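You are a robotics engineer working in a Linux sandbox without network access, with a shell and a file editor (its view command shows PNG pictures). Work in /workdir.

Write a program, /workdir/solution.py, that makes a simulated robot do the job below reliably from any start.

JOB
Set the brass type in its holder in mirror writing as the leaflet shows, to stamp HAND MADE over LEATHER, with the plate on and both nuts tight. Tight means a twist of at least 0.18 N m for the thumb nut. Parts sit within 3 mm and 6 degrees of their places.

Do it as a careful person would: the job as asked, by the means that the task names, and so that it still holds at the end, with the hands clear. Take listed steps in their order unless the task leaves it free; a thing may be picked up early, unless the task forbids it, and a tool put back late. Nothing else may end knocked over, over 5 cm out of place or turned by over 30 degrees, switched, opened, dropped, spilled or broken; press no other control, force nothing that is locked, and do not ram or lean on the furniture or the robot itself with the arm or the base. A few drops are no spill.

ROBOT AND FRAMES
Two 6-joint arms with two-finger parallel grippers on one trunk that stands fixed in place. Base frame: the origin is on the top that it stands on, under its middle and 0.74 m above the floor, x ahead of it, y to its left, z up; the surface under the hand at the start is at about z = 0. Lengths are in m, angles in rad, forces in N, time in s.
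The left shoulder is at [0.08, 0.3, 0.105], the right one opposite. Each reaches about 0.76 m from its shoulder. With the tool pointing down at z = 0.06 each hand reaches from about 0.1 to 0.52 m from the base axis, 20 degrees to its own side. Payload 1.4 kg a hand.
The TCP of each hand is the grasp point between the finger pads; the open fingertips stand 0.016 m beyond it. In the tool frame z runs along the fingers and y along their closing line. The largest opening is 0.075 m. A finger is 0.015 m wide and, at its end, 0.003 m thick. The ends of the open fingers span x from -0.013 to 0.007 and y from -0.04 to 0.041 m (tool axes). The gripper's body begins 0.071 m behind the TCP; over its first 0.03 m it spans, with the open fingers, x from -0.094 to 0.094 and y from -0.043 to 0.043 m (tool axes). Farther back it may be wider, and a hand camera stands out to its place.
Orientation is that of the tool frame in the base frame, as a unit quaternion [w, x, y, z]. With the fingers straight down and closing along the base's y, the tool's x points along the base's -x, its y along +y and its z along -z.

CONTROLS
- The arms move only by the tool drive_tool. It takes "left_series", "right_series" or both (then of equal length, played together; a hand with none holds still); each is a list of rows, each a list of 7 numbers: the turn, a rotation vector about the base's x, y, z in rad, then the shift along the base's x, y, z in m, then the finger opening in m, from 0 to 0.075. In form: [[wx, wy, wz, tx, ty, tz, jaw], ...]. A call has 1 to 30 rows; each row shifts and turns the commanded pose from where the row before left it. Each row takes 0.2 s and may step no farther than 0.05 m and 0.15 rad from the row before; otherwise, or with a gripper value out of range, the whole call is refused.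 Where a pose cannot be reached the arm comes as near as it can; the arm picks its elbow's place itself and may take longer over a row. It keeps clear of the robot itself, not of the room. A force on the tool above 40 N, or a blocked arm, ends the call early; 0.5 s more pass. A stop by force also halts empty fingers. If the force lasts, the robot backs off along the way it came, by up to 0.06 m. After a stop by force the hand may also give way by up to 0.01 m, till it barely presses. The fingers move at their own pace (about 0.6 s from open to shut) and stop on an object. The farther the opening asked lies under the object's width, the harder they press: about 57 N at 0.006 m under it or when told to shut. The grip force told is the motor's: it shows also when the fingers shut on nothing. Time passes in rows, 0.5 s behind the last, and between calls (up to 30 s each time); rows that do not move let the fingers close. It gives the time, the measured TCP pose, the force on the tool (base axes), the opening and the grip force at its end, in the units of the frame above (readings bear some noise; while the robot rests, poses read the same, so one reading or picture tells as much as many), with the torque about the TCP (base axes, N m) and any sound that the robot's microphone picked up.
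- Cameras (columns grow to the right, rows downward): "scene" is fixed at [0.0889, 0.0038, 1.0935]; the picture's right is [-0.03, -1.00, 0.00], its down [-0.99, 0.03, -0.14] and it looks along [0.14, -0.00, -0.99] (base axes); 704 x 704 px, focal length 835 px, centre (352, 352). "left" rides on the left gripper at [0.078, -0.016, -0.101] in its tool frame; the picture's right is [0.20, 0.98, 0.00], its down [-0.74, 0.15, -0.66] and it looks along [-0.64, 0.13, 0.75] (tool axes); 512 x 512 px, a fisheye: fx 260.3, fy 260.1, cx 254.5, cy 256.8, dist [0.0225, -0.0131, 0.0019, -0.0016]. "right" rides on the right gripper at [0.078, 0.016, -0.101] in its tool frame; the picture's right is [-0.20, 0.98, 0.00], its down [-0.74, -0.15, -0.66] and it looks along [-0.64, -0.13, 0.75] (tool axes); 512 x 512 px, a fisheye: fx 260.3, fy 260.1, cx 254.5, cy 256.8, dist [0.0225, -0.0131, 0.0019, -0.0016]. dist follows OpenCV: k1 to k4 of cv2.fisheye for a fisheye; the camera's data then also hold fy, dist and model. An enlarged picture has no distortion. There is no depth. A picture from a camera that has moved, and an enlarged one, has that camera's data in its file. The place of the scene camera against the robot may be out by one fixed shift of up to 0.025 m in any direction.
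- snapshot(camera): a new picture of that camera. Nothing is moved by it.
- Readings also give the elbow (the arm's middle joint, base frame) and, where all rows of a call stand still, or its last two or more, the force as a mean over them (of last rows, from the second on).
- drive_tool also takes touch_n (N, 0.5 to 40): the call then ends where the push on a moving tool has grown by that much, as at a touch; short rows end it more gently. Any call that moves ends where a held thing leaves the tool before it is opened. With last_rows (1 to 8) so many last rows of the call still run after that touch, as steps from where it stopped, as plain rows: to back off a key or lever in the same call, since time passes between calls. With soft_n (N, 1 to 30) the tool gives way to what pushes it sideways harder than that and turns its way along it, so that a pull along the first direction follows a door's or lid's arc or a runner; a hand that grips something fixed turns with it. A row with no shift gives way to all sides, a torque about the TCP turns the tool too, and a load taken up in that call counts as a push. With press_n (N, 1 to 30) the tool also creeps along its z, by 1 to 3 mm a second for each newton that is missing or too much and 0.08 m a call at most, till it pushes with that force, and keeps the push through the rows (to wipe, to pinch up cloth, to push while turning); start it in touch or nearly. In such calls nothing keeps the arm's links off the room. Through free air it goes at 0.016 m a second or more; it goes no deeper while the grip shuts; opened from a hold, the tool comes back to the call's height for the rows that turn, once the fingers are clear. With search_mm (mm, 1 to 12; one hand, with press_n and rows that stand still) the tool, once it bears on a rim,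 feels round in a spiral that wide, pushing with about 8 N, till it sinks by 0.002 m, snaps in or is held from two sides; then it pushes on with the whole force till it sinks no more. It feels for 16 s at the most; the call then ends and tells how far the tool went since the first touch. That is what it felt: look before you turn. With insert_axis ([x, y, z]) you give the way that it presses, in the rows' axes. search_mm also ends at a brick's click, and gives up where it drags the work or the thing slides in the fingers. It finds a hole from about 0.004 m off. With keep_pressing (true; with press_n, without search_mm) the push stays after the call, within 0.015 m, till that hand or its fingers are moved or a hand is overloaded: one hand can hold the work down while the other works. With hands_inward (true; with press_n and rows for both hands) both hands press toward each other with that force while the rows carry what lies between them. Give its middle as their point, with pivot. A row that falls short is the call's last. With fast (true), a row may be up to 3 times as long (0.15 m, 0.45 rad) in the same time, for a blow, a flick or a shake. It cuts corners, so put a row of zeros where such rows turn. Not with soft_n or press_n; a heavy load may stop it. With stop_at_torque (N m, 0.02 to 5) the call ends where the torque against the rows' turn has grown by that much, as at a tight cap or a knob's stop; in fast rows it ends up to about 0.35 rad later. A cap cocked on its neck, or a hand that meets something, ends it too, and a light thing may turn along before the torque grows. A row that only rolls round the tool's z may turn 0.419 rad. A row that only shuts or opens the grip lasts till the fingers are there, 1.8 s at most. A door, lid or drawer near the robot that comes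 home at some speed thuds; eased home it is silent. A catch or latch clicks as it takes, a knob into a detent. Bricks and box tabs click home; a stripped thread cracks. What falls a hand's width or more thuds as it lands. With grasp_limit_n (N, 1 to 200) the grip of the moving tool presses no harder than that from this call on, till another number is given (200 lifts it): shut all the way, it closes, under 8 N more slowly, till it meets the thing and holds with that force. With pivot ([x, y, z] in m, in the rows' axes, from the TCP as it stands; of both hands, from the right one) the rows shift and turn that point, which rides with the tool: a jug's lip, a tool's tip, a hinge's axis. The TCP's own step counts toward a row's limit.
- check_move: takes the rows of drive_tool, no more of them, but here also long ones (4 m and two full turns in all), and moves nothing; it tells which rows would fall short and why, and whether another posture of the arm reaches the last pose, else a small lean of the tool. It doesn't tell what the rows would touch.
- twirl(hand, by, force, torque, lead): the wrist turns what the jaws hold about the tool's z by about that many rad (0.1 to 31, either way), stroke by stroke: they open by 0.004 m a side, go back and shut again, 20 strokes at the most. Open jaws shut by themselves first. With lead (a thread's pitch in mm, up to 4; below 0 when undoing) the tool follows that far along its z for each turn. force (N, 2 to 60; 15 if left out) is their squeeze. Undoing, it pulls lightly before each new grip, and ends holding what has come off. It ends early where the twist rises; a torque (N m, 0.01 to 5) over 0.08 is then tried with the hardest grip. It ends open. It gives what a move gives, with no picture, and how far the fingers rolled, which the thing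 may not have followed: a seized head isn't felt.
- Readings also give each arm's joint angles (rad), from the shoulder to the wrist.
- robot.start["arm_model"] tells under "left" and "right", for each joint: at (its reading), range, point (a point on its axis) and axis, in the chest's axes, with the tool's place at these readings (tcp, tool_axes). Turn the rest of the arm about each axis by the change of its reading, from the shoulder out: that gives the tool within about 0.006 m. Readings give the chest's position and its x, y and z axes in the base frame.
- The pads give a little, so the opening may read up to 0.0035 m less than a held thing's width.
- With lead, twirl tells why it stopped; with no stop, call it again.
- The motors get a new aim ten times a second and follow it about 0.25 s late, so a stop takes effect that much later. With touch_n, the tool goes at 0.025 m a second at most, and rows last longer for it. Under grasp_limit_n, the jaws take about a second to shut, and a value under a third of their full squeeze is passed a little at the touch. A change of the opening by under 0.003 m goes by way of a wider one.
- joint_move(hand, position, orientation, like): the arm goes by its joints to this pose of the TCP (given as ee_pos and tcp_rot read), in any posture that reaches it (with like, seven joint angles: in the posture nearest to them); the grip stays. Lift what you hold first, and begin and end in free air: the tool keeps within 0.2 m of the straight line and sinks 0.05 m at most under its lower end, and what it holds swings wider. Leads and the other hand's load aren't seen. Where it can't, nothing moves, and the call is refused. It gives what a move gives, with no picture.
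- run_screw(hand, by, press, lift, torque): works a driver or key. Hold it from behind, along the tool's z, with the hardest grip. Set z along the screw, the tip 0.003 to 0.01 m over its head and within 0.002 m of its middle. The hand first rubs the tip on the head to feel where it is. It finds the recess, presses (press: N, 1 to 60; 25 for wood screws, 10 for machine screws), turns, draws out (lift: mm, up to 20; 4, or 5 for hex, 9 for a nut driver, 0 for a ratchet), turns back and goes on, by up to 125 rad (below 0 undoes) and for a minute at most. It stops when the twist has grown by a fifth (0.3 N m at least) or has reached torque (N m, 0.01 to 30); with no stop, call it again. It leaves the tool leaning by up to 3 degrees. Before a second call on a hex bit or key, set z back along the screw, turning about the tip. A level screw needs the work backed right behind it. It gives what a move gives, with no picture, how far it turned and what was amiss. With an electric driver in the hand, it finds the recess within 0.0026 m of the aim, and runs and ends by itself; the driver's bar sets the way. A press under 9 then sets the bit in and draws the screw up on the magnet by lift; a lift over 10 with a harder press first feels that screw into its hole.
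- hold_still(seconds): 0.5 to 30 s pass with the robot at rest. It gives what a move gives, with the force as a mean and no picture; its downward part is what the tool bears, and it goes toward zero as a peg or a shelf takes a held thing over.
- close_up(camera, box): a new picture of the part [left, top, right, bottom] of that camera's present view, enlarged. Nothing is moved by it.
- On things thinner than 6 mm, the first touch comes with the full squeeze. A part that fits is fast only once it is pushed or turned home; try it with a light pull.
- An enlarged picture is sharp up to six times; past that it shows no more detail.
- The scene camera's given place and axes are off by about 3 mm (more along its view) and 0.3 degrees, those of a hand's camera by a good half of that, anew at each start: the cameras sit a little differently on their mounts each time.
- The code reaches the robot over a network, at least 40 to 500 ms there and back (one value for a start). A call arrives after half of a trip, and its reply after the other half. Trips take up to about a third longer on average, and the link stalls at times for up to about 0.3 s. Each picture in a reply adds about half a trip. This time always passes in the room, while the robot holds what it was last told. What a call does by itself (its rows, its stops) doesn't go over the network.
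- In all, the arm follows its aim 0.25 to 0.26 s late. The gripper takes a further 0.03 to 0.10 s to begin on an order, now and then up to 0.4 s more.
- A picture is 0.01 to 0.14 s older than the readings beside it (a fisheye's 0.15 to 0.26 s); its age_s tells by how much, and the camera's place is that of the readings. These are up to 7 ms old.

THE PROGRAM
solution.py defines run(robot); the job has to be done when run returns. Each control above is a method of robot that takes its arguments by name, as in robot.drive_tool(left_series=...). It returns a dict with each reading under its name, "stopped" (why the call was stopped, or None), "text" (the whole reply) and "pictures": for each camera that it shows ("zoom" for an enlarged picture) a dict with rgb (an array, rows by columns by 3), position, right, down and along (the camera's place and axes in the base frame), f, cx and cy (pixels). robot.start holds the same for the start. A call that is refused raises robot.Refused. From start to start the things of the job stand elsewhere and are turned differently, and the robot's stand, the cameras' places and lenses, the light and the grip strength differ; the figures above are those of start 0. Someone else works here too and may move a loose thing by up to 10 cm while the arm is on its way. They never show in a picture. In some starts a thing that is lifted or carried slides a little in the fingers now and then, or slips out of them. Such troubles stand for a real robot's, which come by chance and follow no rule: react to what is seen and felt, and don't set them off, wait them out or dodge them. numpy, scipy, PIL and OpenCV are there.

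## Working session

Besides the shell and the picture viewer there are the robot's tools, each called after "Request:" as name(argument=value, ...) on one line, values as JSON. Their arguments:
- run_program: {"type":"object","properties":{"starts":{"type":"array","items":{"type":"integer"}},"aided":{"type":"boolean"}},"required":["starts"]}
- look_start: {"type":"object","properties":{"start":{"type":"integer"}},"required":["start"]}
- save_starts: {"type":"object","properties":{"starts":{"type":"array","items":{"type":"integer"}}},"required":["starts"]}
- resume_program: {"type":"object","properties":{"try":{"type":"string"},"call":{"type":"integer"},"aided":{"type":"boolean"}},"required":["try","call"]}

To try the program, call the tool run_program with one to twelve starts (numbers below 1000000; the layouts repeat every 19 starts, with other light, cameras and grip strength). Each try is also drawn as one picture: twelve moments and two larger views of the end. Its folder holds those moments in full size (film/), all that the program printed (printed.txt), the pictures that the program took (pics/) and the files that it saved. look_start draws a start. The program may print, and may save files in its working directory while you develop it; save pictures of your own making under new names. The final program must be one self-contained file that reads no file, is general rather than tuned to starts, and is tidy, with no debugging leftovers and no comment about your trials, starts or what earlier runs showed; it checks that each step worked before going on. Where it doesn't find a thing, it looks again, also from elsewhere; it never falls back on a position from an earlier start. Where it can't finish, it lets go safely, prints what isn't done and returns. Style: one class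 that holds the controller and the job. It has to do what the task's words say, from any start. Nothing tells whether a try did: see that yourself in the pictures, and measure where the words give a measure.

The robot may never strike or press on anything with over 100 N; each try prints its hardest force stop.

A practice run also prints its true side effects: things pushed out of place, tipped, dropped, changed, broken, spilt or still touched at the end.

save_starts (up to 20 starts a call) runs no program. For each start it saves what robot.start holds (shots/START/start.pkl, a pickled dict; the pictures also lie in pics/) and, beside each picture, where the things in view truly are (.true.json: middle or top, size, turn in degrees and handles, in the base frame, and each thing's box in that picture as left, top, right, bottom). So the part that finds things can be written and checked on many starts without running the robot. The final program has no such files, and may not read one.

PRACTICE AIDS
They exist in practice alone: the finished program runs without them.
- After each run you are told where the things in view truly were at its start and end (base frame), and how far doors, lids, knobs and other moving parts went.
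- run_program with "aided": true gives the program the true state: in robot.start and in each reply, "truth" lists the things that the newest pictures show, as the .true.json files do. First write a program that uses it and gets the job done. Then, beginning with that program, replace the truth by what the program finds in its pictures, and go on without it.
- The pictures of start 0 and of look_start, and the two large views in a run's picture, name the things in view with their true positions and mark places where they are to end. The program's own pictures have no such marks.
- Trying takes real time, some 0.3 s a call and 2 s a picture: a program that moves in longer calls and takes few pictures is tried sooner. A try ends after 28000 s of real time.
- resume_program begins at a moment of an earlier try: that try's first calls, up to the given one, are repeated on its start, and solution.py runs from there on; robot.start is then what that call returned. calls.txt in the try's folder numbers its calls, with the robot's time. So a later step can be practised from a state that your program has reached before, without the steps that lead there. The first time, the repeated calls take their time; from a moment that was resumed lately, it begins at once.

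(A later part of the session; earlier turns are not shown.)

```bash
cd /workdir && cat src/j_job.py
```

```text
    # ------------------------------------------------------------ handling

    def take(self, plan):
        """Picks the planned part up; gives the arm, or None if a closer look tells against it."""
        part = plan.part
        for slack in (0.0, 0.001, 0.002, 0.002, None):
            arm, T = plan.arm, part.pose @ plan.grip.approach
            self.park(but=arm)
            note("take", part.letter or part.kind.name, arm.name, "moves", plan.moves, "cost %.2f" % plan.cost, part.pose[:3, 3].round(3), "tool", tool_note(T))
            self.hover(arm, T, plan.grip.opening)
            if slack is None:
                break
            self.relocate(arm, part)
            if not any(part is other for other in self.wanted()) or (plan := self.plan([part], slack)) is None:
                return None
            T = part.pose @ plan.grip.approach
            way = twist_of(inv(true_tool(arm, arm.q)) @ shift(z=LOOKOUT) @ T)
            if plan.arm is arm and np.linalg.norm(way[:3]) < 0.02 and np.linalg.norm(way[3:]) < 0.3:
                break
        self.type_checked &= not (part.askew and self.by_holder(part.pose))
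        arm.aim, arm.jaw = arm.q, plan.grip.opening
        self.come_down(arm, T)
        off = self.home_in(arm, T)
        note("down off", (twist_of(inv(T) @ true_tool(arm, arm.q)) * MMDEG).round(1))
        if np.linalg.norm(off[:3]) > 0.0045:
            raise Trouble(f"the fingers did not get round a {part.kind.name}")
        self.grip(arm, 0.0)
        note("width %.1f of %.1f" % (arm.width * 1000, plan.grip.width * 1000))
        width = plan.grip.width
        if part is self.plate and -0.005 < arm.width - BAR_TO_RIM < 0.002:
            width, part.askew = BAR_TO_RIM, True
        if not -0.005 < arm.width - width < (WIDE_OPEN if plan.grip.blind else 0.0045):
            self.grip(arm, plan.grip.opening)
            raise Trouble(f"the grip missed a {part.kind.name}")
        arm.held = Record(part=part, pose=twist(off * (1, 0, 1, 0, 1, 0)) @ inv(plan.grip.pose), width=width,
                          share=0.0, fix=np.eye(4), taken_at=T, blind=plan.grip.blind)
        self.lift(arm, HOVER)
        if not arm.held.blind:
            self.read_held(arm, self.inspect(arm))
        return arm

    def let_go(self, arm, opening):
        """Opens the fingers by that much and lifts the hand clear."""
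        opening, arm.held = min(max(arm.held.width, arm.width) + opening, WIDE_OPEN), None
        self.grip(arm, opening)
        self.lift(arm, LOOKOUT + 0.005)

    def put_down(self, arm, target):
        """Stands the held part on the table and finds it again there."""
        part, T = arm.held.part, target.pose @ inv(arm.held.pose)
        note("stage", target.stage.rest, target.pose[:3, 3].round(3), "tip %.0f" % np.degrees(angle(target.pose[:3, 2], target.stage.pose[:3, 2])), tool_note(T))
        self.hover(arm, T)
        if arm.held.blind:
            part.letter = None
        else:
            self.inspect(arm)
        T = target.pose @ inv(arm.held.pose)
        self.come_down(arm, T, 0.004)
        if apart(true_tool(arm, arm.q), T) > 0.009:
            raise Trouble("something is in the way where a part was to stand")
        self.move(arm, shift(z=-0.002) @ T, step=0.003)
        note("set down at", (twist_of(inv(T) @ true_tool(arm, arm.q)) * MMDEG).round(1))
        part.pose, part.askew = target.stage.pose, False
        self.let_go(arm, GAP * (1 + arm.held.blind))
        self.relocate(arm, part)

    @staticmethod
    def fix_distance(arm, high):
        """Corrects the held part's distance from the camera, as it seems that much higher than what it stands on."""
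        if abs(high) < 0.004:
            tool, eye = true_tool(arm, arm.q), changed(arm.lens, pose=true_camera(arm, arm.q))
            T = tool @ arm.held.fix @ arm.held.pose
            arm.held.fix = inv(tool) @ pose(T[:3, :3], along_ray(eye, T[:3, 3], T[2, 3] - high)) @ inv(arm.held.pose)

    def corners_for(self, arm, seat):
        """The corners of a pocket for which the hand has room to lean, the freest first."""
        room = self.obstacles(arm)

        def freedom(corner):
            q = readings_for(arm, self.holder @ eased(seat, corner, 0, 0, 0.007, *EASING[:, 3:].max(0)) @ inv(arm.held.pose))
            return min(self.clearance(arm, q, arm.width, room), 0.04 * leeway(q))

        corners = sorted(itertools.product((1, -1), repeat=2), key=freedom, reverse=True)
        note("corners", [(c, round(freedom(c) * 1000, 1)) for c in corners])
        return [corner for corner in corners if freedom(corner) > -0.001] or corners[:1]

    def over_seat(self, arm, seat):
        """Where the arm's readings have the held part, from its seat."""
        return (inv(self.holder @ seat) @ true_tool(arm, arm.q) @ arm.held.pose)[:3, 3]

    def dip(self, arm, seat, corner, vigour):
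        """Dips one corner of the held piece into its pocket, slides it up to the walls there and rights it."""
        to_tool, arm.aim = inv(arm.held.pose), arm.q
        self.come_down(arm, self.holder @ seat @ to_tool, EASING[0, 2])
        lag = self.over_seat(arm, seat)[2] - EASING[0, 2]
        note("over", (self.over_seat(arm, seat) * 1000).round(1), corner)
        if lag > 0.006:
            self.lost.append((self.holder @ seat)[:3, 3])
            raise Trouble("something lies on a pocket")
        steps, arm.aim = EASING.copy(), (arm.aim + arm.q) / 2
        steps[:, :2] += 0.15 * vigour * np.maximum(steps[:, :2], 0)
        steps[:, 2] -= (max(0.0, lag / 2) + 0.0007 * vigour) * (steps[:, 2] < POCKET_DEPTH)
        self.follow(arm, [readings_for(arm, self.holder @ eased(seat, corner, *step) @ to_tool) for step in steps])

    def ease_in(self, arm, seat):
        """Brings the held piece down into its pocket."""
        corners = self.corners_for(arm, seat)
        self.hover(arm, self.holder @ seat @ inv(arm.held.pose))
        for attempt in range(7):
            self.sight(arm, seat)
            self.dip(arm, seat, corners[attempt % len(corners)], min(attempt, 4))
            off = self.over_seat(arm, seat)
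            note("eased", (off * 1000).round(1))
            if PIECE_KIND.inside[0] < off[2] < PIECE_KIND.inside[1] and abs(off[:2]).max() < 0.0045:
                return
            shot("blocked", self.look(arm, (T := true_tool(arm, arm.q) @ arm.held.pose)[:3, 3] + box_corners(*[(-0.025, 0.025)] * 3)), [(shape_of(arm.held.part), T), (self.dressed_holder(), self.holder)])
            self.lift(arm, LOOKOUT - EASING[-1, 2], 0.008)
        raise Trouble("a piece does not go into its pocket")

    def lower_on(self, arm, seat):
        """Lowers the held plate or nut over the studs, steering by the hand's camera."""
        kind = arm.held.part.kind
        feet = kind.corners[kind.corners[:, 2] < kind.corners[:, 2].min() + 1e-4]

        def seated():
            return self.holder @ seat @ inv(arm.held.fix @ arm.held.pose)

        self.hover(arm, seated())
        self.sight(arm, seat)
        arm.aim, pushes = arm.q, 0
        for attempt in range(14):
            aside = np.r_[np.zeros((2, 2)), ring(0.0012, 6)[[0, 3, 1, 4, 2, 5]]][pushes % 8]
            self.come_down(arm, self.holder @ shift(*aside) @ inv(self.holder) @ seated(), kind.entry + 0.003)
            over = self.sight(arm, seat)
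            miss = abs(apply(seat @ over, feet) - apply(seat, feet) - (*aside, 0))[:, :2].max()
            note("over", (twist_of(over) * MMDEG).round(2), "miss %.2f" % (miss * 1000))
            arm.aim = (arm.aim + arm.q) / 2
            if miss > 0.001 + 0.0001 * attempt:
                continue
            self.move(arm, shift(*self.holder[:3, 2] * (kind.release - over[2, 3])) @ true_tool(arm, arm.aim), step=0.003)
            over, pushes = self.sight(arm, seat), pushes + 1
            note("pushed", (twist_of(over) * MMDEG).round(2))
            if kind.inside[0] < over[2, 3] < kind.inside[1] and abs(over[:2, 3]).max() < 0.002:
                return
            if kind is NUT_KIND and over[2, 3] > kind.inside[1]:
                self.fix_distance(arm, over[2, 3] - kind.entry)
        raise Trouble(f"a {kind.name} does not go on")

    def set_piece(self, arm, target):
        part = arm.held.part
        self.ease_in(arm, target.seat)
        self.forget(part)
        self.filled.add(target.place)
        self.type_checked &= len(self.filled) < len(POCKETS)
        self.let_go(arm, 0.008)
        view = self.look(arm, apply(self.holder, at_height(ring(0.05, centre=target.place), 0.005)))
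        self.fit_holder(view)
        if not self.check_pockets(view, [target.place]):
            raise Trouble("a piece is not home in its pocket")

    def set_plate(self, arm, target):
        self.lower_on(arm, target.seat)
        self.plate.pose, self.plate.askew = self.holder @ target.seat, True
        self.let_go(arm, 0.012)
        self.check_plate(arm)

    def set_nut(self, arm, target):
        part = arm.held.part
        self.lower_on(arm, target.seat)
        self.forget(part)
        self.nuts_on[target.place] = False
        self.let_go(arm, GAP)

    def deliver(self, arm):
        """Brings the held part into its seat, or to where it can be gripped for that."""
        part, target = arm.held.part, self.target_for(arm)
        if target.seat is None:
            return self.put_down(arm, target)
        note("seat", target.place, tool_note(self.holder @ target.seat @ inv(arm.held.pose)))
        {"piece": self.set_piece, "plate": self.set_plate, "nut": self.set_nut}[part.kind.name](arm, target)

    def spin(self, arm, path):
        """Turns the nut through one stroke with a light grip and goes back; tells whether it ran free."""
        self.home_in(arm, true_tool(arm, path[0]), tries=1)
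        self.grip(arm, 0.0, force=12)
        free = arm.width > NUT_GRIPPED and self.follow(arm, path[1:], stop_at_torque=0.12)
        k = np.argmin(np.linalg.norm(path - arm.q, axis=1))
        note("stroke", free, k, len(path), "%.1f" % (arm.width * 1000), (twist_of(inv(true_tool(arm, path[k])) @ true_tool(arm, arm.q)) * MMDEG).round(1), arm.torque)
        self.grip(arm, NUT_OPENING)
        self.follow(arm, path[k::-1])
        return free

    def firm_up(self, arm, path):
        """Turns the nut on in small steps with the full grip; tells whether the wrist has felt it tight."""
        self.grip(arm, 0.0)
        twists, tight = [], False
        for q in np.linspace(path[:-1], path[1:], 4, endpoint=False, axis=1).reshape(-1, 6)[1:32]:
            if not self.follow(arm, [q]):
                break
            twists.append(arm.torque @ self.holder[:3, 2])
            if tight := len(twists) > 1 and np.mean(twists[-2:]) > FIRM or sum(t > ENOUGH for t in twists) > 5:
                break
        note("firm", tight, np.round(twists, 2))
        self.follow(arm, [arm.q])
        self.grip(arm, NUT_OPENING)
        return tight

    def run_down(self, arm, path, binds):
        """Gives the nut two turns, after backing it off if it binds; tells whether it became snug on the way."""
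        if binds:
            self.follow(arm, path[1:])
            self.spin(arm, path[::-1])
            self.follow(arm, path[-2::-1])
        return not all(self.spin(arm, path) for _ in range(math.ceil(4 * np.pi / STROKE_STEP / (len(path) - 1))))

    def comes_off(self, arm, stud, place):
        """Pulls with a faint grip at the nut that has this pose; tells whether it has come off with the hand."""
        self.grip(arm, 0.0, force=1.5)
        T = true_tool(arm, arm.q)
        if self.move(arm, shift(z=LOOKOUT) @ true_tool(arm, arm.aim), step=0.004):
            self.grip(arm, 0.0)
        note("pulled %.1f" % (arm.width * 1000))
        if arm.width < NUT_GRIPPED or apart(true_tool(arm, arm.q), T) < 0.015:
            self.grip(arm, NUT_OPENING)
            self.move(arm, shift(z=LOOKOUT) @ T)
            return False
        del self.nuts_on[stud]
        self.parts.append(part_for(NUT_KIND, Record(pose=place, letter=None)))
        arm.held = Record(part=self.parts[-1], pose=inv(T) @ place, width=2 * NUT_RADIUS, share=0.0, fix=np.eye(4),
                          taken_at=T, blind=False)
        self.inspect(arm)
        return True

    def tighten(self, stud):
        """Runs the nut down its stud till it is snug on the plate, and then makes it tight.

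        A nut whose thread does not take is put on anew; the other way up, if it has slid all the way down.
        """
        arm, stroke = self.stroke_round(stud)
        self.park(but=arm)
        self.hover(arm, self.holder @ stroke[0], NUT_OPENING)
        snug, tight, lowest, stalled = False, False, np.inf, 0
        for attempt in range(16):
            height = self.nut_height(arm, stud)
            down, (lowest, stalled) = height < 0.0025, (height, 0) if height < lowest - 0.001 else (lowest, stalled + 1)
            if tight and down:
                self.nuts_on[stud] = True
                return
            path, arm.aim = np.array([readings_for(arm, self.holder @ T) for T in stroke]), arm.q
            self.come_down(arm, self.holder @ stroke[0])
            self.home_in(arm, self.holder @ stroke[0])
            if stalled == 5 or down and attempt == 0:
                if self.comes_off(arm, stud, self.holder @ NUT_SEATS[stud] @ shift(z=height) @ (OVERTURN if down else np.eye(4))):
                    return self.deliver(arm)
                continue
            if down and (snug or stalled == 3):
                snug, tight = False, self.firm_up(arm, path)
            else:
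                snug, tight = self.run_down(arm, path, snug), False
            self.lift(arm, LOOKOUT)
        raise Trouble("a nut does not become tight")

    # ------------------------------------------------------------ the job

    def wanted(self):
        """The parts that may be handled next: the type first, then the plate, then the nuts."""
        if self.plate and self.plate.askew and not self.plate_on:
            return [self.plate]
        if len(self.filled) < len(POCKETS):
            pieces = [part for part in self.parts if part.kind is PIECE_KIND and self.seats(part)]
            read = [part for part in pieces if part.letter]
            return read + [part for part in pieces if not part.letter and (part.askew or len(read) < len(POCKETS) - len(self.filled))]
        if not self.plate_on:
            return [self.plate] if self.plate and self.type_checked else []
        return [part for part in self.parts if part.kind is NUT_KIND]

    def undone(self):
        """What is still to do, in words."""
        empty = [letter for pocket, letter in POCKETS.items() if pocket not in self.filled]
        loose = len(STUDS) - sum(self.nuts_on.values())
        return [f"set the type {' '.join(empty)}"] * bool(empty) + ["put the plate on"] * (not self.plate_on) \
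            + [f"tighten {loose} of the nuts"] * bool(loose)

    def step(self):
        """Tightens a nut, or moves one part."""
        if loose := [stud for stud, tight in self.nuts_on.items() if not tight]:
            return self.tighten(loose[0])
        self.proofread()
        parts = self.wanted()
        if (plan := self.plan(parts)) is None:
            return self.look_closer(parts)
        if arm := self.take(plan):
            self.deliver(arm)

    def recover(self):
        """Brings the hands up after a step has failed, and puts what they hold back where it was taken."""
        for arm in self.arms:
            arm.aim = arm.q
            if not arm.parked and true_tool(arm, arm.q)[2, 3] < 0.085:
                if not arm.held and arm.jaw == 0 and arm.width > 0.004:
                    self.grip(arm, arm.width + GAP)
                self.move(arm, shift(z=0.035) @ true_tool(arm, arm.q))
            if arm.held:
                self.hover(arm, arm.held.taken_at)
                self.come_down(arm, arm.held.taken_at, 0.002)
                self.let_go(arm, GAP)

    def attempt(self, *actions):
        """Does the actions in turn; tells whether all have worked."""
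        try:
            for action in actions:
                action()
        except (Trouble, self.robot.Refused) as trouble:
            note("TROUBLE", trouble)
            self.last_trouble = str(trouble)
            for arm in (arm for arm in self.arms if not arm.parked):
                self.shunned.append((arm.name, arm.q))
                self.type_checked &= not self.by_holder(true_tool(arm, arm.q))
            return False
        return True

    def run(self):
        self.attempt(self.swing_aside)
        in_order, furthest, idle = False, 0, 0
        while self.undone() and idle < PATIENCE:
            in_order = self.attempt(self.step) if in_order else self.attempt(self.recover, self.survey)
            progress = len(self.filled) + self.plate_on + sum(1 + tight for tight in self.nuts_on.values())
            furthest, idle = max(furthest, progress), 0 if progress > furthest else idle + 1
            self.unrest = 0.08 * max(0, idle - 2)
        if not self.attempt(self.recover, self.park):
            self.attempt(self.recover, self.park)
        print(f"Not done: {'; '.join(self.undone())} ({self.last_trouble})." if self.undone()
              else "The type is set, the plate is on and both nuts are tight.")


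def run(robot):
    TypeSetter(robot).run()
```

```bash
cd /workdir && cat src/h_look.py
```

```text
    # ------------------------------------------------------------ looking

    def picture(self, name, lens, points=None, rim=0):
        """A camera's whole view, or the part of it round the points, short of its rim, enlarged."""
        if points is None:
            return view_of(self.robot.snapshot(camera=name)["pictures"][name])
        uv = pixels(lens, points).clip(rim, lens.size - rim)
        half = max(np.ptp(uv, axis=0).max() / 2, lens.size[0] / 12 + 1)
        middle = ((uv.max(0) + uv.min(0)) / 2).clip(rim + half, lens.size - rim - half)
        corners = [int(b) for b in (*(middle - half), *(middle + half))]
        return view_of(self.robot.close_up(camera=name, box=corners)["pictures"]["zoom"])

    def look(self, arm, points=None):
        """A picture from the hand, with the fingers as all that blocks it."""
        view = self.picture(arm.name, changed(arm.lens, pose=true_camera(arm, arm.q)), points, rim=70)
        arm.q = joint_angles(arm.side, view.read @ inv(arm.mount))
        view.pose, view.tool = true_camera(arm, arm.q), true_tool(arm, arm.q)
        view.blockers = finger_solids(view.tool, arm.held.width if arm.held else arm.width)
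        return view

    def among(self, view, middle, half, without=None):
        """The view with whatever stands between the camera and the place round middle as blockers."""
        probes = middle + box_corners(*[np.linspace(-half, half, 5)] * 3)
        solids = placed(np.eye(4), self.solids(without), -0.0005)
        near = [s for s in solids if hidden(placed(np.eye(4), [s], half / 4), probes, view.pose[:3, 3]).any()]
        decoys = outlines_of([part for part in self.parts if part is not without], 0.002) + placed(self.leaflet, LEAFLET.solids)
        decoys += placed(self.holder, self.mounted(plate=False), 0.002) + placed(np.eye(4), view.blockers, 0.002)
        faces = [s for pocket in self.filled for s in placed(self.holder @ PIECE_SEATS[pocket], [LETTER_FIELD])]
        return changed(view, blockers=view.blockers + placed(np.eye(4), near, -0.001), decoys=decoys, faces=faces,
                       ground=[FLOOR] + solids + placed(self.slab, BARS))

    def dressed_holder(self):
        """The holder's edges, with those of what has been put on it."""
        lines = [apply(PIECE_SEATS[pocket], loop(o, PIECE_FACE)) for pocket in self.filled for o in OUTLINES[POCKETS[pocket]]]
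        lines += [apply(PLATE_SEAT, loop(o, z)) for o in PLATE_OUTLINES for z in (0, -PLATE_THICKNESS) if self.plate_on]
        solids = [s for pocket in self.filled for s in placed(PIECE_SEATS[pocket], PIECES[None].solids, 0.0012)]
        solids += placed(PLATE_SEAT, PLATE.solids) * self.plate_on
        solids += [s for stud in self.nuts_on for s in placed(NUT_SEATS[stud], [NUT_KIND.box], 0.002)]
        return with_edges(HOLDER, lines, 0.003, solids)

    def orient_holder(self, sightings):
        """Turns the empty holder's pose round if the gap shows in the other row."""
        votes = sum(way * refine([view], MIDDLE_POCKET, T @ half, spread(1e-4, 0.01), 0).share
                    for view, T in sightings for way, half in ((1, np.eye(4)), (-1, HALF_TURN)))
        note("holder votes %.2f of %d" % (votes, len(sightings)))
        if votes < 0 and not self.filled:
            self.holder = self.holder @ HALF_TURN

    def scene_views(self):
        """The scene camera's whole view and enlarged tiles of the table; the first time, finds the fixed things."""
        whole = self.picture("scene", None)
        whole.pose = self.scene_shift @ whole.read
        first = self.leaflet is None
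        if first:
            earlier = changed(view_of(self.robot.start["pictures"]["scene"]), pose=whole.pose)      # the arms hid other things
            fit = find_slab([whole, earlier])
            if fit.share < 0.5:
                raise Trouble("the slab is not found")
            self.slab = fit.pose
        tiles, half = [], np.array([0.15, 0.12])
        for middle in box_corners((-0.19, 0.09), np.linspace(-0.44, 0.44, 5), (0,))[:, :2] + self.slab[:2, 3]:
            corners = box_corners(*zip(middle - half - 0.015, middle + half + 0.015), (0, 0.03))
            if in_view(whole, pixels(whole, box_corners(*np.linspace(middle - half, middle + half, 5).T, (0,)))).any():
                tiles.append(changed(self.picture("scene", whole, corners), low=middle - half, high=middle + half))
        if first:
            slab = refine(tiles, SLAB, self.slab, spread(0.01, (0.2, 0.2, 2)), 0.002).pose
            self.scene_shift = shift(z=SLAB_TOP - slab[2, 3]) @ self.scene_shift
            self.slab = levelled(pose(slab[:3, :3], (*slab[:2, 3], SLAB_TOP)))
        for view in [whole, *tiles]:
            view.pose = self.scene_shift @ view.read
        if first:
            fit = find_leaflet([whole, changed(earlier, pose=whole.pose)], self.slab)
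            if fit.share < 0.4:
                raise Trouble("the leaflet is not found")
            self.leaflet = fit.pose
        for view in [whole, *tiles]:
            view.blockers = placed(self.leaflet, LEAFLET.solids, 0.002) + placed(self.slab, SLAB.solids, -0.002) \
                + self.stands()[:-1] + [s for arm in self.arms for s in arm_solids(arm)]
        return whole, tiles

    def find_holder(self, whole, tiles):
        """Looks for the holder in a whole view and its enlarged tiles; tells whether its place is known."""
        shape, fits = self.dressed_holder(), []
        if self.holder is not None and still_there(tiles, shape, self.holder):
            return True
        for fit in find_long_part(whole, tiles, shape, self.slab, 360 if self.filled else 180):
            T = bedded(whole, self.slab, fit.pose)
            fits.append(changed(refine(fit.views, shape, T, spread((0.01, 0.01, 0.003), (0.7, 0.7, 2)), 0.0015),
                                views=fit.views))
        fit = best_of(fits)
        note("holder", [round(f.share, 2) for f in fits])
        if fit.share < (0.7 if self.holder_sure else 0.52):
            return self.holder_sure
        before, self.holder = self.holder, bedded(whole, self.slab, fit.pose)
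        if before is not None and apart(before, self.holder) < 0.01 and before[:3, 0] @ self.holder[:3, 0] < -0.99:
            self.holder = self.holder @ HALF_TURN
        elif before is None or apart(before, self.holder) >= 0.01:
            self.orient_holder([(view, fit.pose) for view in fit.views])
        return True

    def overviews(self):
        """Each half of the slab as a hand's camera shows it from high up."""
        for arm in self.arms:
            self.calibrate(arm)
            for q in self.viewpoints(arm, apply(self.slab, (-0.12 * arm.side, 0, 0.08)), 0.06)[:1]:
                self.park(but=arm)
                self.travel(arm, q, WIDE_OPEN)
                view = self.look(arm)
                shot("overview", view, [(SLAB, self.slab)])
                yield changed(view, blockers=view.blockers + placed(self.leaflet, LEAFLET.solids, 0.006))

    def survey(self):
        """Looks the whole table over: with the scene camera, and with the hands' for what that does not show."""
        self.park()
        whole, tiles = self.scene_views()
        if not self.plate_on and not (self.plate and still_there(tiles, PLATE, self.plate.pose)):
            self.plate = find_plate(whole, tiles, self.slab, self.doubted, 0.8 if self.plate else 0.62) or self.plate
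        loose_plate = [self.plate] if self.plate and not self.plate_on else []
        on_top = outlines_of([plate for plate in loose_plate if plate.askew], 0.001)
        masked = [changed(view, blockers=view.blockers + on_top) for view in [whole, *tiles]]
        if not self.find_holder(masked[0], masked[1:]) and not any(self.find_holder(view, [view]) for view in self.overviews()):
            raise Trouble("the holder is not found")
        self.holder_sure = True
        for view in tiles:
            view.blockers += placed(self.holder, HOLDER.solids[:1] + self.mounted(), 0.001) + outlines_of(loose_plate, 0.001)
        self.take_stock(tiles)
        for arm in self.arms:
            self.calibrate(arm)
        for view in self.overviews() if self.plate is None else ():
            if plate := find_plate(view, [view], self.slab, self.doubted, 0.62):
                self.plate = plate
                break
        self.proofread()
        self.sweep(tiles)

    def take_stock(self, views):
        """Lists the loose parts anew: those that these views show, and the known ones that they cannot rule out."""
        found = [part for part in small_parts(views, self.slab) if not near_any(part.pose, self.doubted)]
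        before, self.parts = self.parts, []
        self.admit(part for part in before
                   if part.askew or part.seen_close and any(apart(part.pose, other.pose) < 0.012 for other in found))
        self.admit(found)
        self.admit(part for part in before if self.lacking(part.kind) > 0
                   and (part.seen_close or not any(shows(view, part.pose[None, :3, 3])[0] for view in views)))
        stock = [*SPARES, *(letter for pocket, letter in POCKETS.items() if pocket not in self.filled)]
        letters = [part.letter for part in self.parts]
        for part in self.parts:
            if not part.seen_close and letters.count(part.letter) > stock.count(part.letter):
                part.letter = None
        note("survey", [k.name for k in self.missing()], [(p.letter or p.kind.name, p.pose[:3, 3].round(3).tolist()) for p in self.parts])

    def admit(self, parts):
        """Adds to the loose parts those that are new, and for which there is room where they seem to lie."""
        for part in parts:
            if all(apart(part.pose, other.pose) > 0.014 for other in self.parts) \
                    and (part.askew or distance(self.solids() + placed(self.slab, BARS), part.pose[:3, 3]) > 0.002):
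                self.parts.append(part)

    def lacking(self, kind):
        """How many parts of this kind are not accounted for."""
        loose = len(POCKETS) + len(SPARES) - len(self.filled) if kind is PIECE_KIND else len(STUDS) - len(self.nuts_on)
        return loose - sum(part.kind is kind for part in self.parts)

    def missing(self):
        return [kind for kind in (PIECE_KIND, NUT_KIND) if self.lacking(kind) > 0]

    def forget(self, part):
        self.parts = [other for other in self.parts if other is not part]

    def lose(self, part, near):
        """Strikes a part off the known ones, to be looked for near that place first."""
        if part is self.plate:
            self.plate, self.type_checked = None, False
        else:
            self.forget(part)
            self.lost.append(near)

    def viewpoints(self, arm, point, margin):
        """Joint readings at which the hand's camera looks down on the point, the steepest first."""
        room, found = self.obstacles(arm), []
        angles = np.arange(8) * np.pi / 4 + min(1.0, 5 * self.unrest) * self.random.random()
        for lean, heading, roll in itertools.product((0.15, 0.45, 0.75), angles, angles):
            R = rz(heading) @ ry(lean) @ DOWN @ rz(roll)
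            q = readings_for(arm, pose(R, point + R @ (0.035, 0, -0.14)))
            if leeway(q) > 0.15 and elbow_room(arm, q) > 0.02 and self.clearance(arm, q, WIDE_OPEN, room) > margin:
                eye = true_camera(arm, q)[:3, 3]
                if (steep := unit(eye - point)[2]) > 0.6 and not hidden(self.solids(), point[None] + 0.02 * UP, eye)[0]:
                    found.append((steep, q))
        return [q for _, q in sorted(found, key=lambda f: -f[0])]

    def landmarks(self):
        """The things whose places are known well enough to calibrate an arm by, each with the points on it to look at."""
        if self.holder is None:
            marks = [Record(shape=SLAB, pose=self.slab, cov=spread(0.001, 0.15), spots=(-0.25, 0.25))]
        else:
            tilt = 0.1 if self.holder[2, 2] > 0.9999 else 0.5
            marks = [Record(shape=self.dressed_holder(), pose=self.holder, spots=(0, -0.08, 0.08),
                            cov=spread((0.001, 0.001, 0.0005), (tilt, tilt, 0.2)))]
        if self.plate and not self.plate.askew:
            marks.append(Record(shape=PLATE, pose=self.plate.pose, cov=spread((0.0015, 0.0015, 0.0007), 0.25), spots=(0, -0.08, 0.08)))
        return marks

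    def calibrate(self, arm):
        """Finds how far the arm truly is from its readings, unless that has been done with the holder as a landmark."""
        if arm.calibrated:
            return
        marks = self.landmarks()
        places = [apply(mark.pose, (x, 0, 0)) for mark in marks for x in mark.spots]
        options = [q for place in places for q in self.viewpoints(arm, place, 0.045)]
        views, sightings, agree = [], [], []

        def sighted(view, *doubt):
            found = []
            for k, mark in enumerate(marks):
                view.pose = true_camera(arm, view.q)
                fit = find_near(view, mark.shape, mark.pose, *doubt)
                note("cal", arm.name, k, "share %.2f" % fit.share, getattr(fit, "count", 0), (twist_of(inv(mark.pose) @ fit.pose) * MMDEG).round(1) if fit.share else "")
                if fit.share > 0.65 and fit.count > min(150, len(mark.shape.points) / 3):
                    found.append((view.q, k, changed(fit, pose=inv(view.pose) @ fit.pose, view=view)))
            return found

        self.park(but=arm)
        while options and len(views) < 12 and len({id(q) for (q, _, _), good in zip(sightings, agree) if good}) < 6:
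            self.travel(arm, max(options, key=lambda q: min(np.linalg.norm((q - view.q) * (2, 2, 2, 1, 1, 0.7))
                                                            for view in views)) if views else options[0], WIDE_OPEN)
            views.append(changed(self.look(arm), q=arm.q))
            views[-1].blockers += placed(self.leaflet, LEAFLET.solids) + self.stands()[:-1]
            shot("cal", views[-1], [])
            sightings += sighted(views[-1], *((0.018, 3.5, 200) if sum(agree) < 6 else (0.008, 2, 80)))
            agree = solve_arm(arm, marks, sightings)
        sightings = [sighting for view in views for sighting in sighted(view, 0.003, 0.7, 10)]
        agree = solve_arm(arm, marks, sightings)
        note("calibrated", np.array(agree, int), (arm.error * 1000).round(0))
        if len({id(q) for (q, _, _), good in zip(sightings, agree) if good}) < 4:
            arm.error, arm.from_world = np.zeros_like(arm.error), np.eye(4)
            raise Trouble(f"the {arm.name} arm is not calibrated")
        if self.holder is not None:
            self.orient_holder([(fit.view, fit.view.pose @ fit.pose) for _, k, fit in sightings if k == 0])
            arm.calibrated = True

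    def chances(self, views, cells, covered_cells):
        """How likely a missing part is at each cell: most where one was lost, and where these views show nothing."""
        free = (distance(self.stands() + placed(self.leaflet, LEAFLET.solids), cells) > 0.005) & (cells[:, 0] > 0.0)
< truncated lines 245-274 >
...kely[shows(self.among(view, cells[k], 0.1), cells)] *= 0.03

    def go_and_face(self, point, slant):
        """Brings a hand's camera over the point, by slant (0 to 1) less steeply than it can be; gives the arm, or None."""
        for arm in sorted(self.arms, key=lambda arm: 0.12 * arm.parked - arm.side * point[1]):
            if options := self.viewpoints(arm, point, 0.025):
                self.park(but=arm)
                self.travel(arm, options[int(slant * len(options))], WIDE_OPEN)
                return arm
        return None

    def look_round(self, middle, half, slant=0.0):
        """A hand's view of the square of the table round the middle, or None."""
        if arm := self.go_and_face(middle, slant + min(self.unrest, 0.6) * self.random.random()):
            view = self.look(arm, middle + at_height(ring(1.06 * half), 0.01))
            return changed(view, middle=middle, low=middle[:2] - half, high=middle[:2] + half)
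        return None

    def add_parts(self, view, parts):
        """Admits the parts that a hand's view shows; tells whether any was new."""
        known = len(self.parts)
        self.admit(changed(part, seen_close=True) for part in parts)
        note("sweep", view.middle.round(3), [(p.letter or p.kind.name, p.askew, p.pose[:3, 3].round(3).tolist()) for p in self.parts[known:]])
        shot("sweep", view, [(p.kind.shape, p.pose) for p in self.parts[known:]])
        return len(self.parts) > known

    def add_strays(self, view, kind):
        """Adds the parts of this kind that a hand's view shows askew, or on top of something."""
        for _ in range(3):
            strays = [part for part in stray_parts(self.among(view, view.middle, 0.1), kind)
                      if self.lacking(kind) > 0 or not near_any(part.pose, self.doubted)]
            if not self.add_parts(view, strays) or self.lacking(kind) <= 0:
                break

    def refit_holder(self, view, place):
        """Measures the holder anew, if it is near the place and shows well."""
        if beyond(self.holder, HOLDER_HALF, place) < 0.05:
            fit = find_near(view, self.dressed_holder(), self.holder, 0.003, 0.7, 20)
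            self.holder = fit.pose if fit.share > 0.6 and fit.count > 100 else self.holder

    def refit_small(self, arm, part):
        """A close view of a piece or a nut, and the part's fit in it: at rest, unless it shows better askew."""
        middle = part.pose[:3, 3]
        view = self.look(arm, middle + box_corners(*[(-1, 1)] * 3) * (0.034 if part.askew else 0.024))
        if part.askew:
            self.refit_holder(view, middle)
        view = self.among(view, middle, 0.03, part)
        fit = part_at(view, part.kind, middle, self.slab, 0.016, FROM_HAND)
        if part.askew or fit.score < 0.68:
            eye = part.seen_from if part.askew else view.pose[:3, 3]
            tipped = part_askew(view, part.kind, eye, middle, 0.008 if part.askew else 0.012)
            if tipped.worth:
                fit = max(fit, part_at(view, part.kind, tipped.pose[:3, 3], self.slab, 0.004, FROM_HAND), key=lambda fit: fit.score)
            room = fit.score > 0 and distance(view.ground, fit.pose[:3, 3]) > 0.002
            note("tipped %.2f %.0f" % (tipped.score, tipped.worth), "rest %.2f %.0f" % (fit.score, room and worth_of(view, part.kind, fit)))
            part.askew, part.seen_from = not room or tipped.worth > 1.15 * max(0.0, worth_of(view, part.kind, fit)), eye
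            fit = tipped if part.askew else fit
        return view, fit

    def relocate(self, arm, part):
        """Finds a loose part anew from close by."""
        kind, before, middle = part.kind, part.pose, part.pose[:3, 3]
        if kind is PLATE_KIND:
            fit = find_near(view := self.look(arm), PLATE, before, *((0.012, 4, 160) if part.askew else (0.006, 1.5, 40)))
            fit.score, fit.letter = fit.share, None
            part.askew = not (fit.share and on_bars(fit.pose, self.slab))
        else:
            view, fit = self.refit_small(arm, part)
        note("relocate", part.letter, getattr(fit, "letter", 0), "score %.2f" % fit.score, (twist_of(inv(before) @ fit.pose) * MMDEG).round(1) if fit.score > 0 else "", "ASKEW" * bool(part.askew))
        shot("rel", view, [(PIECES[fit.letter] if kind is PIECE_KIND else kind.shape, fit.pose)] if fit.score > 0 else [])
        if fit.score < kind.least_score:
            self.lose(part, middle)
            self.doubted.append(middle)
            raise Trouble(f"a {kind.name} is not where it was")
        part.pose, part.seen_close = same_way_up(before, fit.pose) if kind is NUT_KIND else fit.pose, True
        if part.letter and not fit.letter and angle(before[:3, 2], fit.pose[:3, 2]) < 0.5:
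            part.pose = fit.pose @ (HALF_TURN if before[:3, 1] @ fit.pose[:3, 1] < 0 else np.eye(4))
        else:
            part.letter = fit.letter
        if kind is not PLATE_KIND and not part.askew:
            lowest = apply(part.pose, kind.corners)[:, 2].min()
            above = lowest - min((0.0, SLAB_TOP), key=lambda floor: abs(lowest - floor))
            part.pose = pose(part.pose[:3, :3], along_ray(view, part.pose[:3, 3], part.pose[2, 3] - above))
            note("above %.1f" % (above * 1000), "moved", ((part.pose - before)[:3, 3] * 1000).round(1))

    def look_closer(self, parts):
        """Measures one of the parts from close by, for want of a way to take any of them."""
        for part in parts:
            if not part.seen_close and (arm := self.go_and_face(part.pose[:3, 3], 0.1 + 0.5 * self.random.random())):
                return self.relocate(arm, part)
        for part in parts:
            self.lose(part, part.pose[:3, 3])
            self.doubted += [] if part.seen_close or part.letter else [part.pose[:3, 3]]
        raise Trouble("no part that is needed is found within reach")

    def fit_held(self, arm, view):
        """Measures how the part sits in the fingers, unless it still shows where it was measured."""
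        held, kind = arm.held, arm.held.part.kind
        shape, upright, pad = shape_of(held.part), pose(DOWN), shift(*DOWN @ PAD)
        near, T = in_frame(view, upright @ inv(view.tool)), upright @ held.pose
        if held.share:
            fit = refine([near], shape, T, spread(0.00008, 0.2), 0)
            note("same %.2f of %.2f" % (fit.share, held.share), (twist_of(inv(T) @ fit.pose) * MMDEG).round(2))
            if fit.share > held.share - 0.13:
                return
        cell, doubt = max(0.0004, pixel_size(near, T[:3, 3])), sighted_spread(near, T, 0.003, 0.0002, 0.3)
        fit = best_of(refine([near], shape, B, doubt, 0.0008, T) for _, B in [(0, T), *search(near, shape, [T], 0.004, cell, 1)])
        note("held near %.2f" % fit.share)
        if fit.share < 0.82:
            poses = [shift(z=dz) @ pad @ pose(ry(a)) @ inv(pad) @ T for dz in (0, -0.003, 0.003, -0.007)
                     for a in np.radians(np.arange(-45, 46, 3 if kind is PLATE_KIND else 5))]
            slid = [refine([near], shape, B, upright_spread(B, (0.003, 0.002, 0.003), (1, 4, 1)), 0.0012)
                    for _, B in search(near, shape, poses, 0.012, cell, 8)]
            fit = max([fit, *slid], key=lambda other: (other.share - 0.06 * (other is not fit)) * other.count ** 0.25)
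        note("held share %.2f n %d" % (fit.share, fit.count), (twist_of(inv(held.pose) @ inv(upright) @ fit.pose) * MMDEG).round(2), "y %.2f" % (1000 * fit.pose[1, 3]))
        if fit.share < 0.5:
            shot("heldbad", view, [(shape, view.tool @ held.pose)])
            raise Trouble(f"the {kind.name} is not seen in the fingers")
        held.pose, held.share = inv(upright) @ fit.pose, fit.share

    def inspect(self, arm):
        """Measures the held part in a picture of its own, and gives that."""
        part, T = arm.held.part, true_tool(arm, arm.q) @ arm.held.pose
        view = self.look(arm, None if part.kind is PLATE_KIND else T[:3, 3] + box_corners(*[(-0.02, 0.02)] * 3))
        self.fit_held(arm, view)
        shot("held", view, [(shape_of(part), view.tool @ arm.held.pose)])
        return view

    @staticmethod
    def read_held(arm, view):
        """Reads the held piece's letter, if its face shows."""
        part, T = arm.held.part, view.tool @ arm.held.pose
        if part.kind is PIECE_KIND and T[:3, 2] @ unit(view.pose[:3, 3] - T[:3, 3]) > 0.35:
            likeness, letter, turned = (guesses := read_letter(view, T))[0]
            note("held letter", part.letter, letter, "%.2f" % likeness)
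            if legible(guesses) and abs(turned[:3, 0] @ T[:3, 0]) > 0.9:
                kept = letter in SAME_HALF_TURNED
                part.letter, arm.held.pose = letter, arm.held.pose if kept else inv(view.tool) @ turned

    def fit_holder(self, view):
        fit = find_near(view, self.dressed_holder(), self.holder, 0.003, 0.7, 8)
        note("holder share %.2f" % fit.share, getattr(fit, "count", 0), (twist_of(inv(self.holder) @ fit.pose) * MMDEG).round(2) if fit.share else "")
        self.holder_sure = fit.share >= 0.5
        if not self.holder_sure:
            shot("holderbad", view, [(self.dressed_holder(), self.holder)])
            raise Trouble("the holder is not where it was")
        self.holder = fit.pose

    def sight(self, arm, seat):
        """Measures the held part and the holder in one picture; gives the part's pose over its seat."""
        held, part = arm.held, arm.held.part
        middle = (true_tool(arm, arm.q) @ held.pose)[:3, 3]
        points = np.r_[middle + box_corners(*[(-0.016, 0.016)] * 3),
                       apply(self.holder, seat[:3, 3] * (1, 1, 0) + at_height(ring(0.08 if part.kind is NUT_KIND else 0.042), 0))]
        view = self.look(arm, None if part.kind is PLATE_KIND else points)
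        self.fit_held(arm, view if part.kind is PLATE_KIND else self.among(view, middle, 0.02, part))
        T = view.tool @ held.pose
        self.fit_holder(changed(view, blockers=view.blockers + placed(T, part.kind.shape.solids, 0.0007)))
        shot("sight", view, [(shape_of(part), T), (self.dressed_holder(), self.holder)])
        return inv(self.holder @ seat) @ view.tool @ held.fix @ held.pose

    def is_home(self, view, pocket):
        """Whether the right piece is home in the pocket, as far as the view tells against what is believed."""
        T, letter, believed = self.holder @ PIECE_SEATS[pocket], POCKETS[pocket], pocket in self.filled
        on_top = outlines_of([part for part in self.parts if apart(part.pose, T) > 0.006], 0)
        face = apply(T, box_corners(*[np.linspace(-0.006, 0.006, 4)] * 2, (PIECE_FACE,)))
        if hidden(on_top, face, view.pose[:3, 3]).mean() > 0.2:
            return believed
        others = [s for other in self.filled - {pocket} for s in placed(PIECE_SEATS[other], PIECES[None].solids)]
        among = changed(view, blockers=view.blockers + on_top + placed(self.holder, others + HOLDER.solids))
        fit = refine([among], PIECES[letter], T, spread((0.002, 0.002, 0.0001), 1), 0.001)
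        off, guesses = twist_of(inv(T) @ fit.pose), read_letter(view, fit.pose)
        likeness = max(value for value, same, B in guesses if same == letter and B[:3, 0] @ T[:3, 0] > 0.9)
        in_place = fit.share > 0.55 and abs(off[:3]).max() < 0.0028 and np.linalg.norm(off[3:]) < 0.08
        note(*(["seated", letter, believed, "share %.2f" % fit.share, (off * MMDEG).round(2), "%.2f" % likeness, guesses[0][1], "%.2f" % guesses[0][0]] if believed or fit.share > 0.4 else ["empty", letter]))
        if believed:
            return in_place and not (legible(guesses) and guesses[0][0] > likeness + 0.06)
        return in_place and fit.share > 0.7 and legible(guesses) and guesses[0][0] < likeness + 0.02

    def check_pockets(self, view, pockets):
        """Notes which of these pockets have their piece home in them; tells whether all that had still have."""
        before = set(self.filled)
        for pocket in pockets:
            seat = self.holder @ PIECE_SEATS[pocket]
            if self.is_home(view, pocket):
                self.filled.add(pocket)
                self.parts = [part for part in self.parts if apart(part.pose, seat) > 0.008]
            elif pocket in self.filled:
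                shot("seatedbad", view, [(PIECES[POCKETS[pocket]], seat)])
                self.filled.remove(pocket)
                self.lost.append(seat[:3, 3])
        shot("seated", view, [(self.dressed_holder(), self.holder)])
        return self.filled >= before

    def proofread(self):
        """Looks the holder over, a third at a time, if its type may have been upset and the plate is out of the way."""
        if self.type_checked or self.plate is None or self.plate.askew:
            return
        for x in (-0.057, 0, 0.057):
            if view := self.look_round(apply(self.holder, (x, 0, 0.005)), 0.055, slant=0.2):
                self.fit_holder(view)
                if len(self.filled) < len(POCKETS):
                    self.add_strays(view, PIECE_KIND)
                if not self.check_pockets(view, [pocket for pocket in POCKETS if abs(pocket[0] - x) < 0.02]):
                    self.add_strays(view, PIECE_KIND)
        self.type_checked = True

    def check_plate(self, arm):
        """Makes sure with the hand's camera that the plate lies flat on the holder."""
        view = self.look(arm)
        self.fit_holder(changed(view, blockers=view.blockers + placed(self.holder @ PLATE_SEAT, PLATE.solids, 0.001)))
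        view.blockers += placed(self.holder, self.mounted() + HOLDER.solids)
        fit = find_near(view, PLATE, self.holder @ PLATE_SEAT, 0.002, 0.7, 10)
        corners = apply(inv(self.holder @ PLATE_SEAT) @ fit.pose, PLATE_KIND.corners) if fit.share > 0.5 else np.inf
        note("plate share %.2f" % fit.share, fit.share and (twist_of(inv(self.holder @ PLATE_SEAT) @ fit.pose) * MMDEG).round(2))
        shot("plate", view, [(PLATE, fit.pose)] if fit.share else [])
        if abs(corners - PLATE_KIND.corners).max() > 0.005:
            raise Trouble("the plate is not flat on the holder")
        self.plate_on = True

    def nut_height(self, arm, stud):
        """How high the nut on this stud stands over the plate."""
        view = self.look(arm, apply(self.holder, at_height(ring(0.06, centre=stud), 0.005)))
        self.fit_holder(view)
        seat = self.holder @ NUT_SEATS[stud]
        fit = best_of(refine([view], NUT, seat @ shift(z=z), spread((0.0007, 0.0007, 0.002), 1), 0.001)
                      for z in np.arange(0, 0.009, 0.0015))
        note("nut share %.2f" % fit.share, (twist_of(inv(seat) @ fit.pose) * MMDEG).round(2))
        shot("nut", view, [(NUT, fit.pose), (self.dressed_holder(), self.holder)])
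        if fit.share < 0.5:
            del self.nuts_on[stud]
            self.lost.append(seat[:3, 3])
            raise Trouble("a nut is not on its stud")
        return (inv(seat) @ fit.pose)[2, 3]
```

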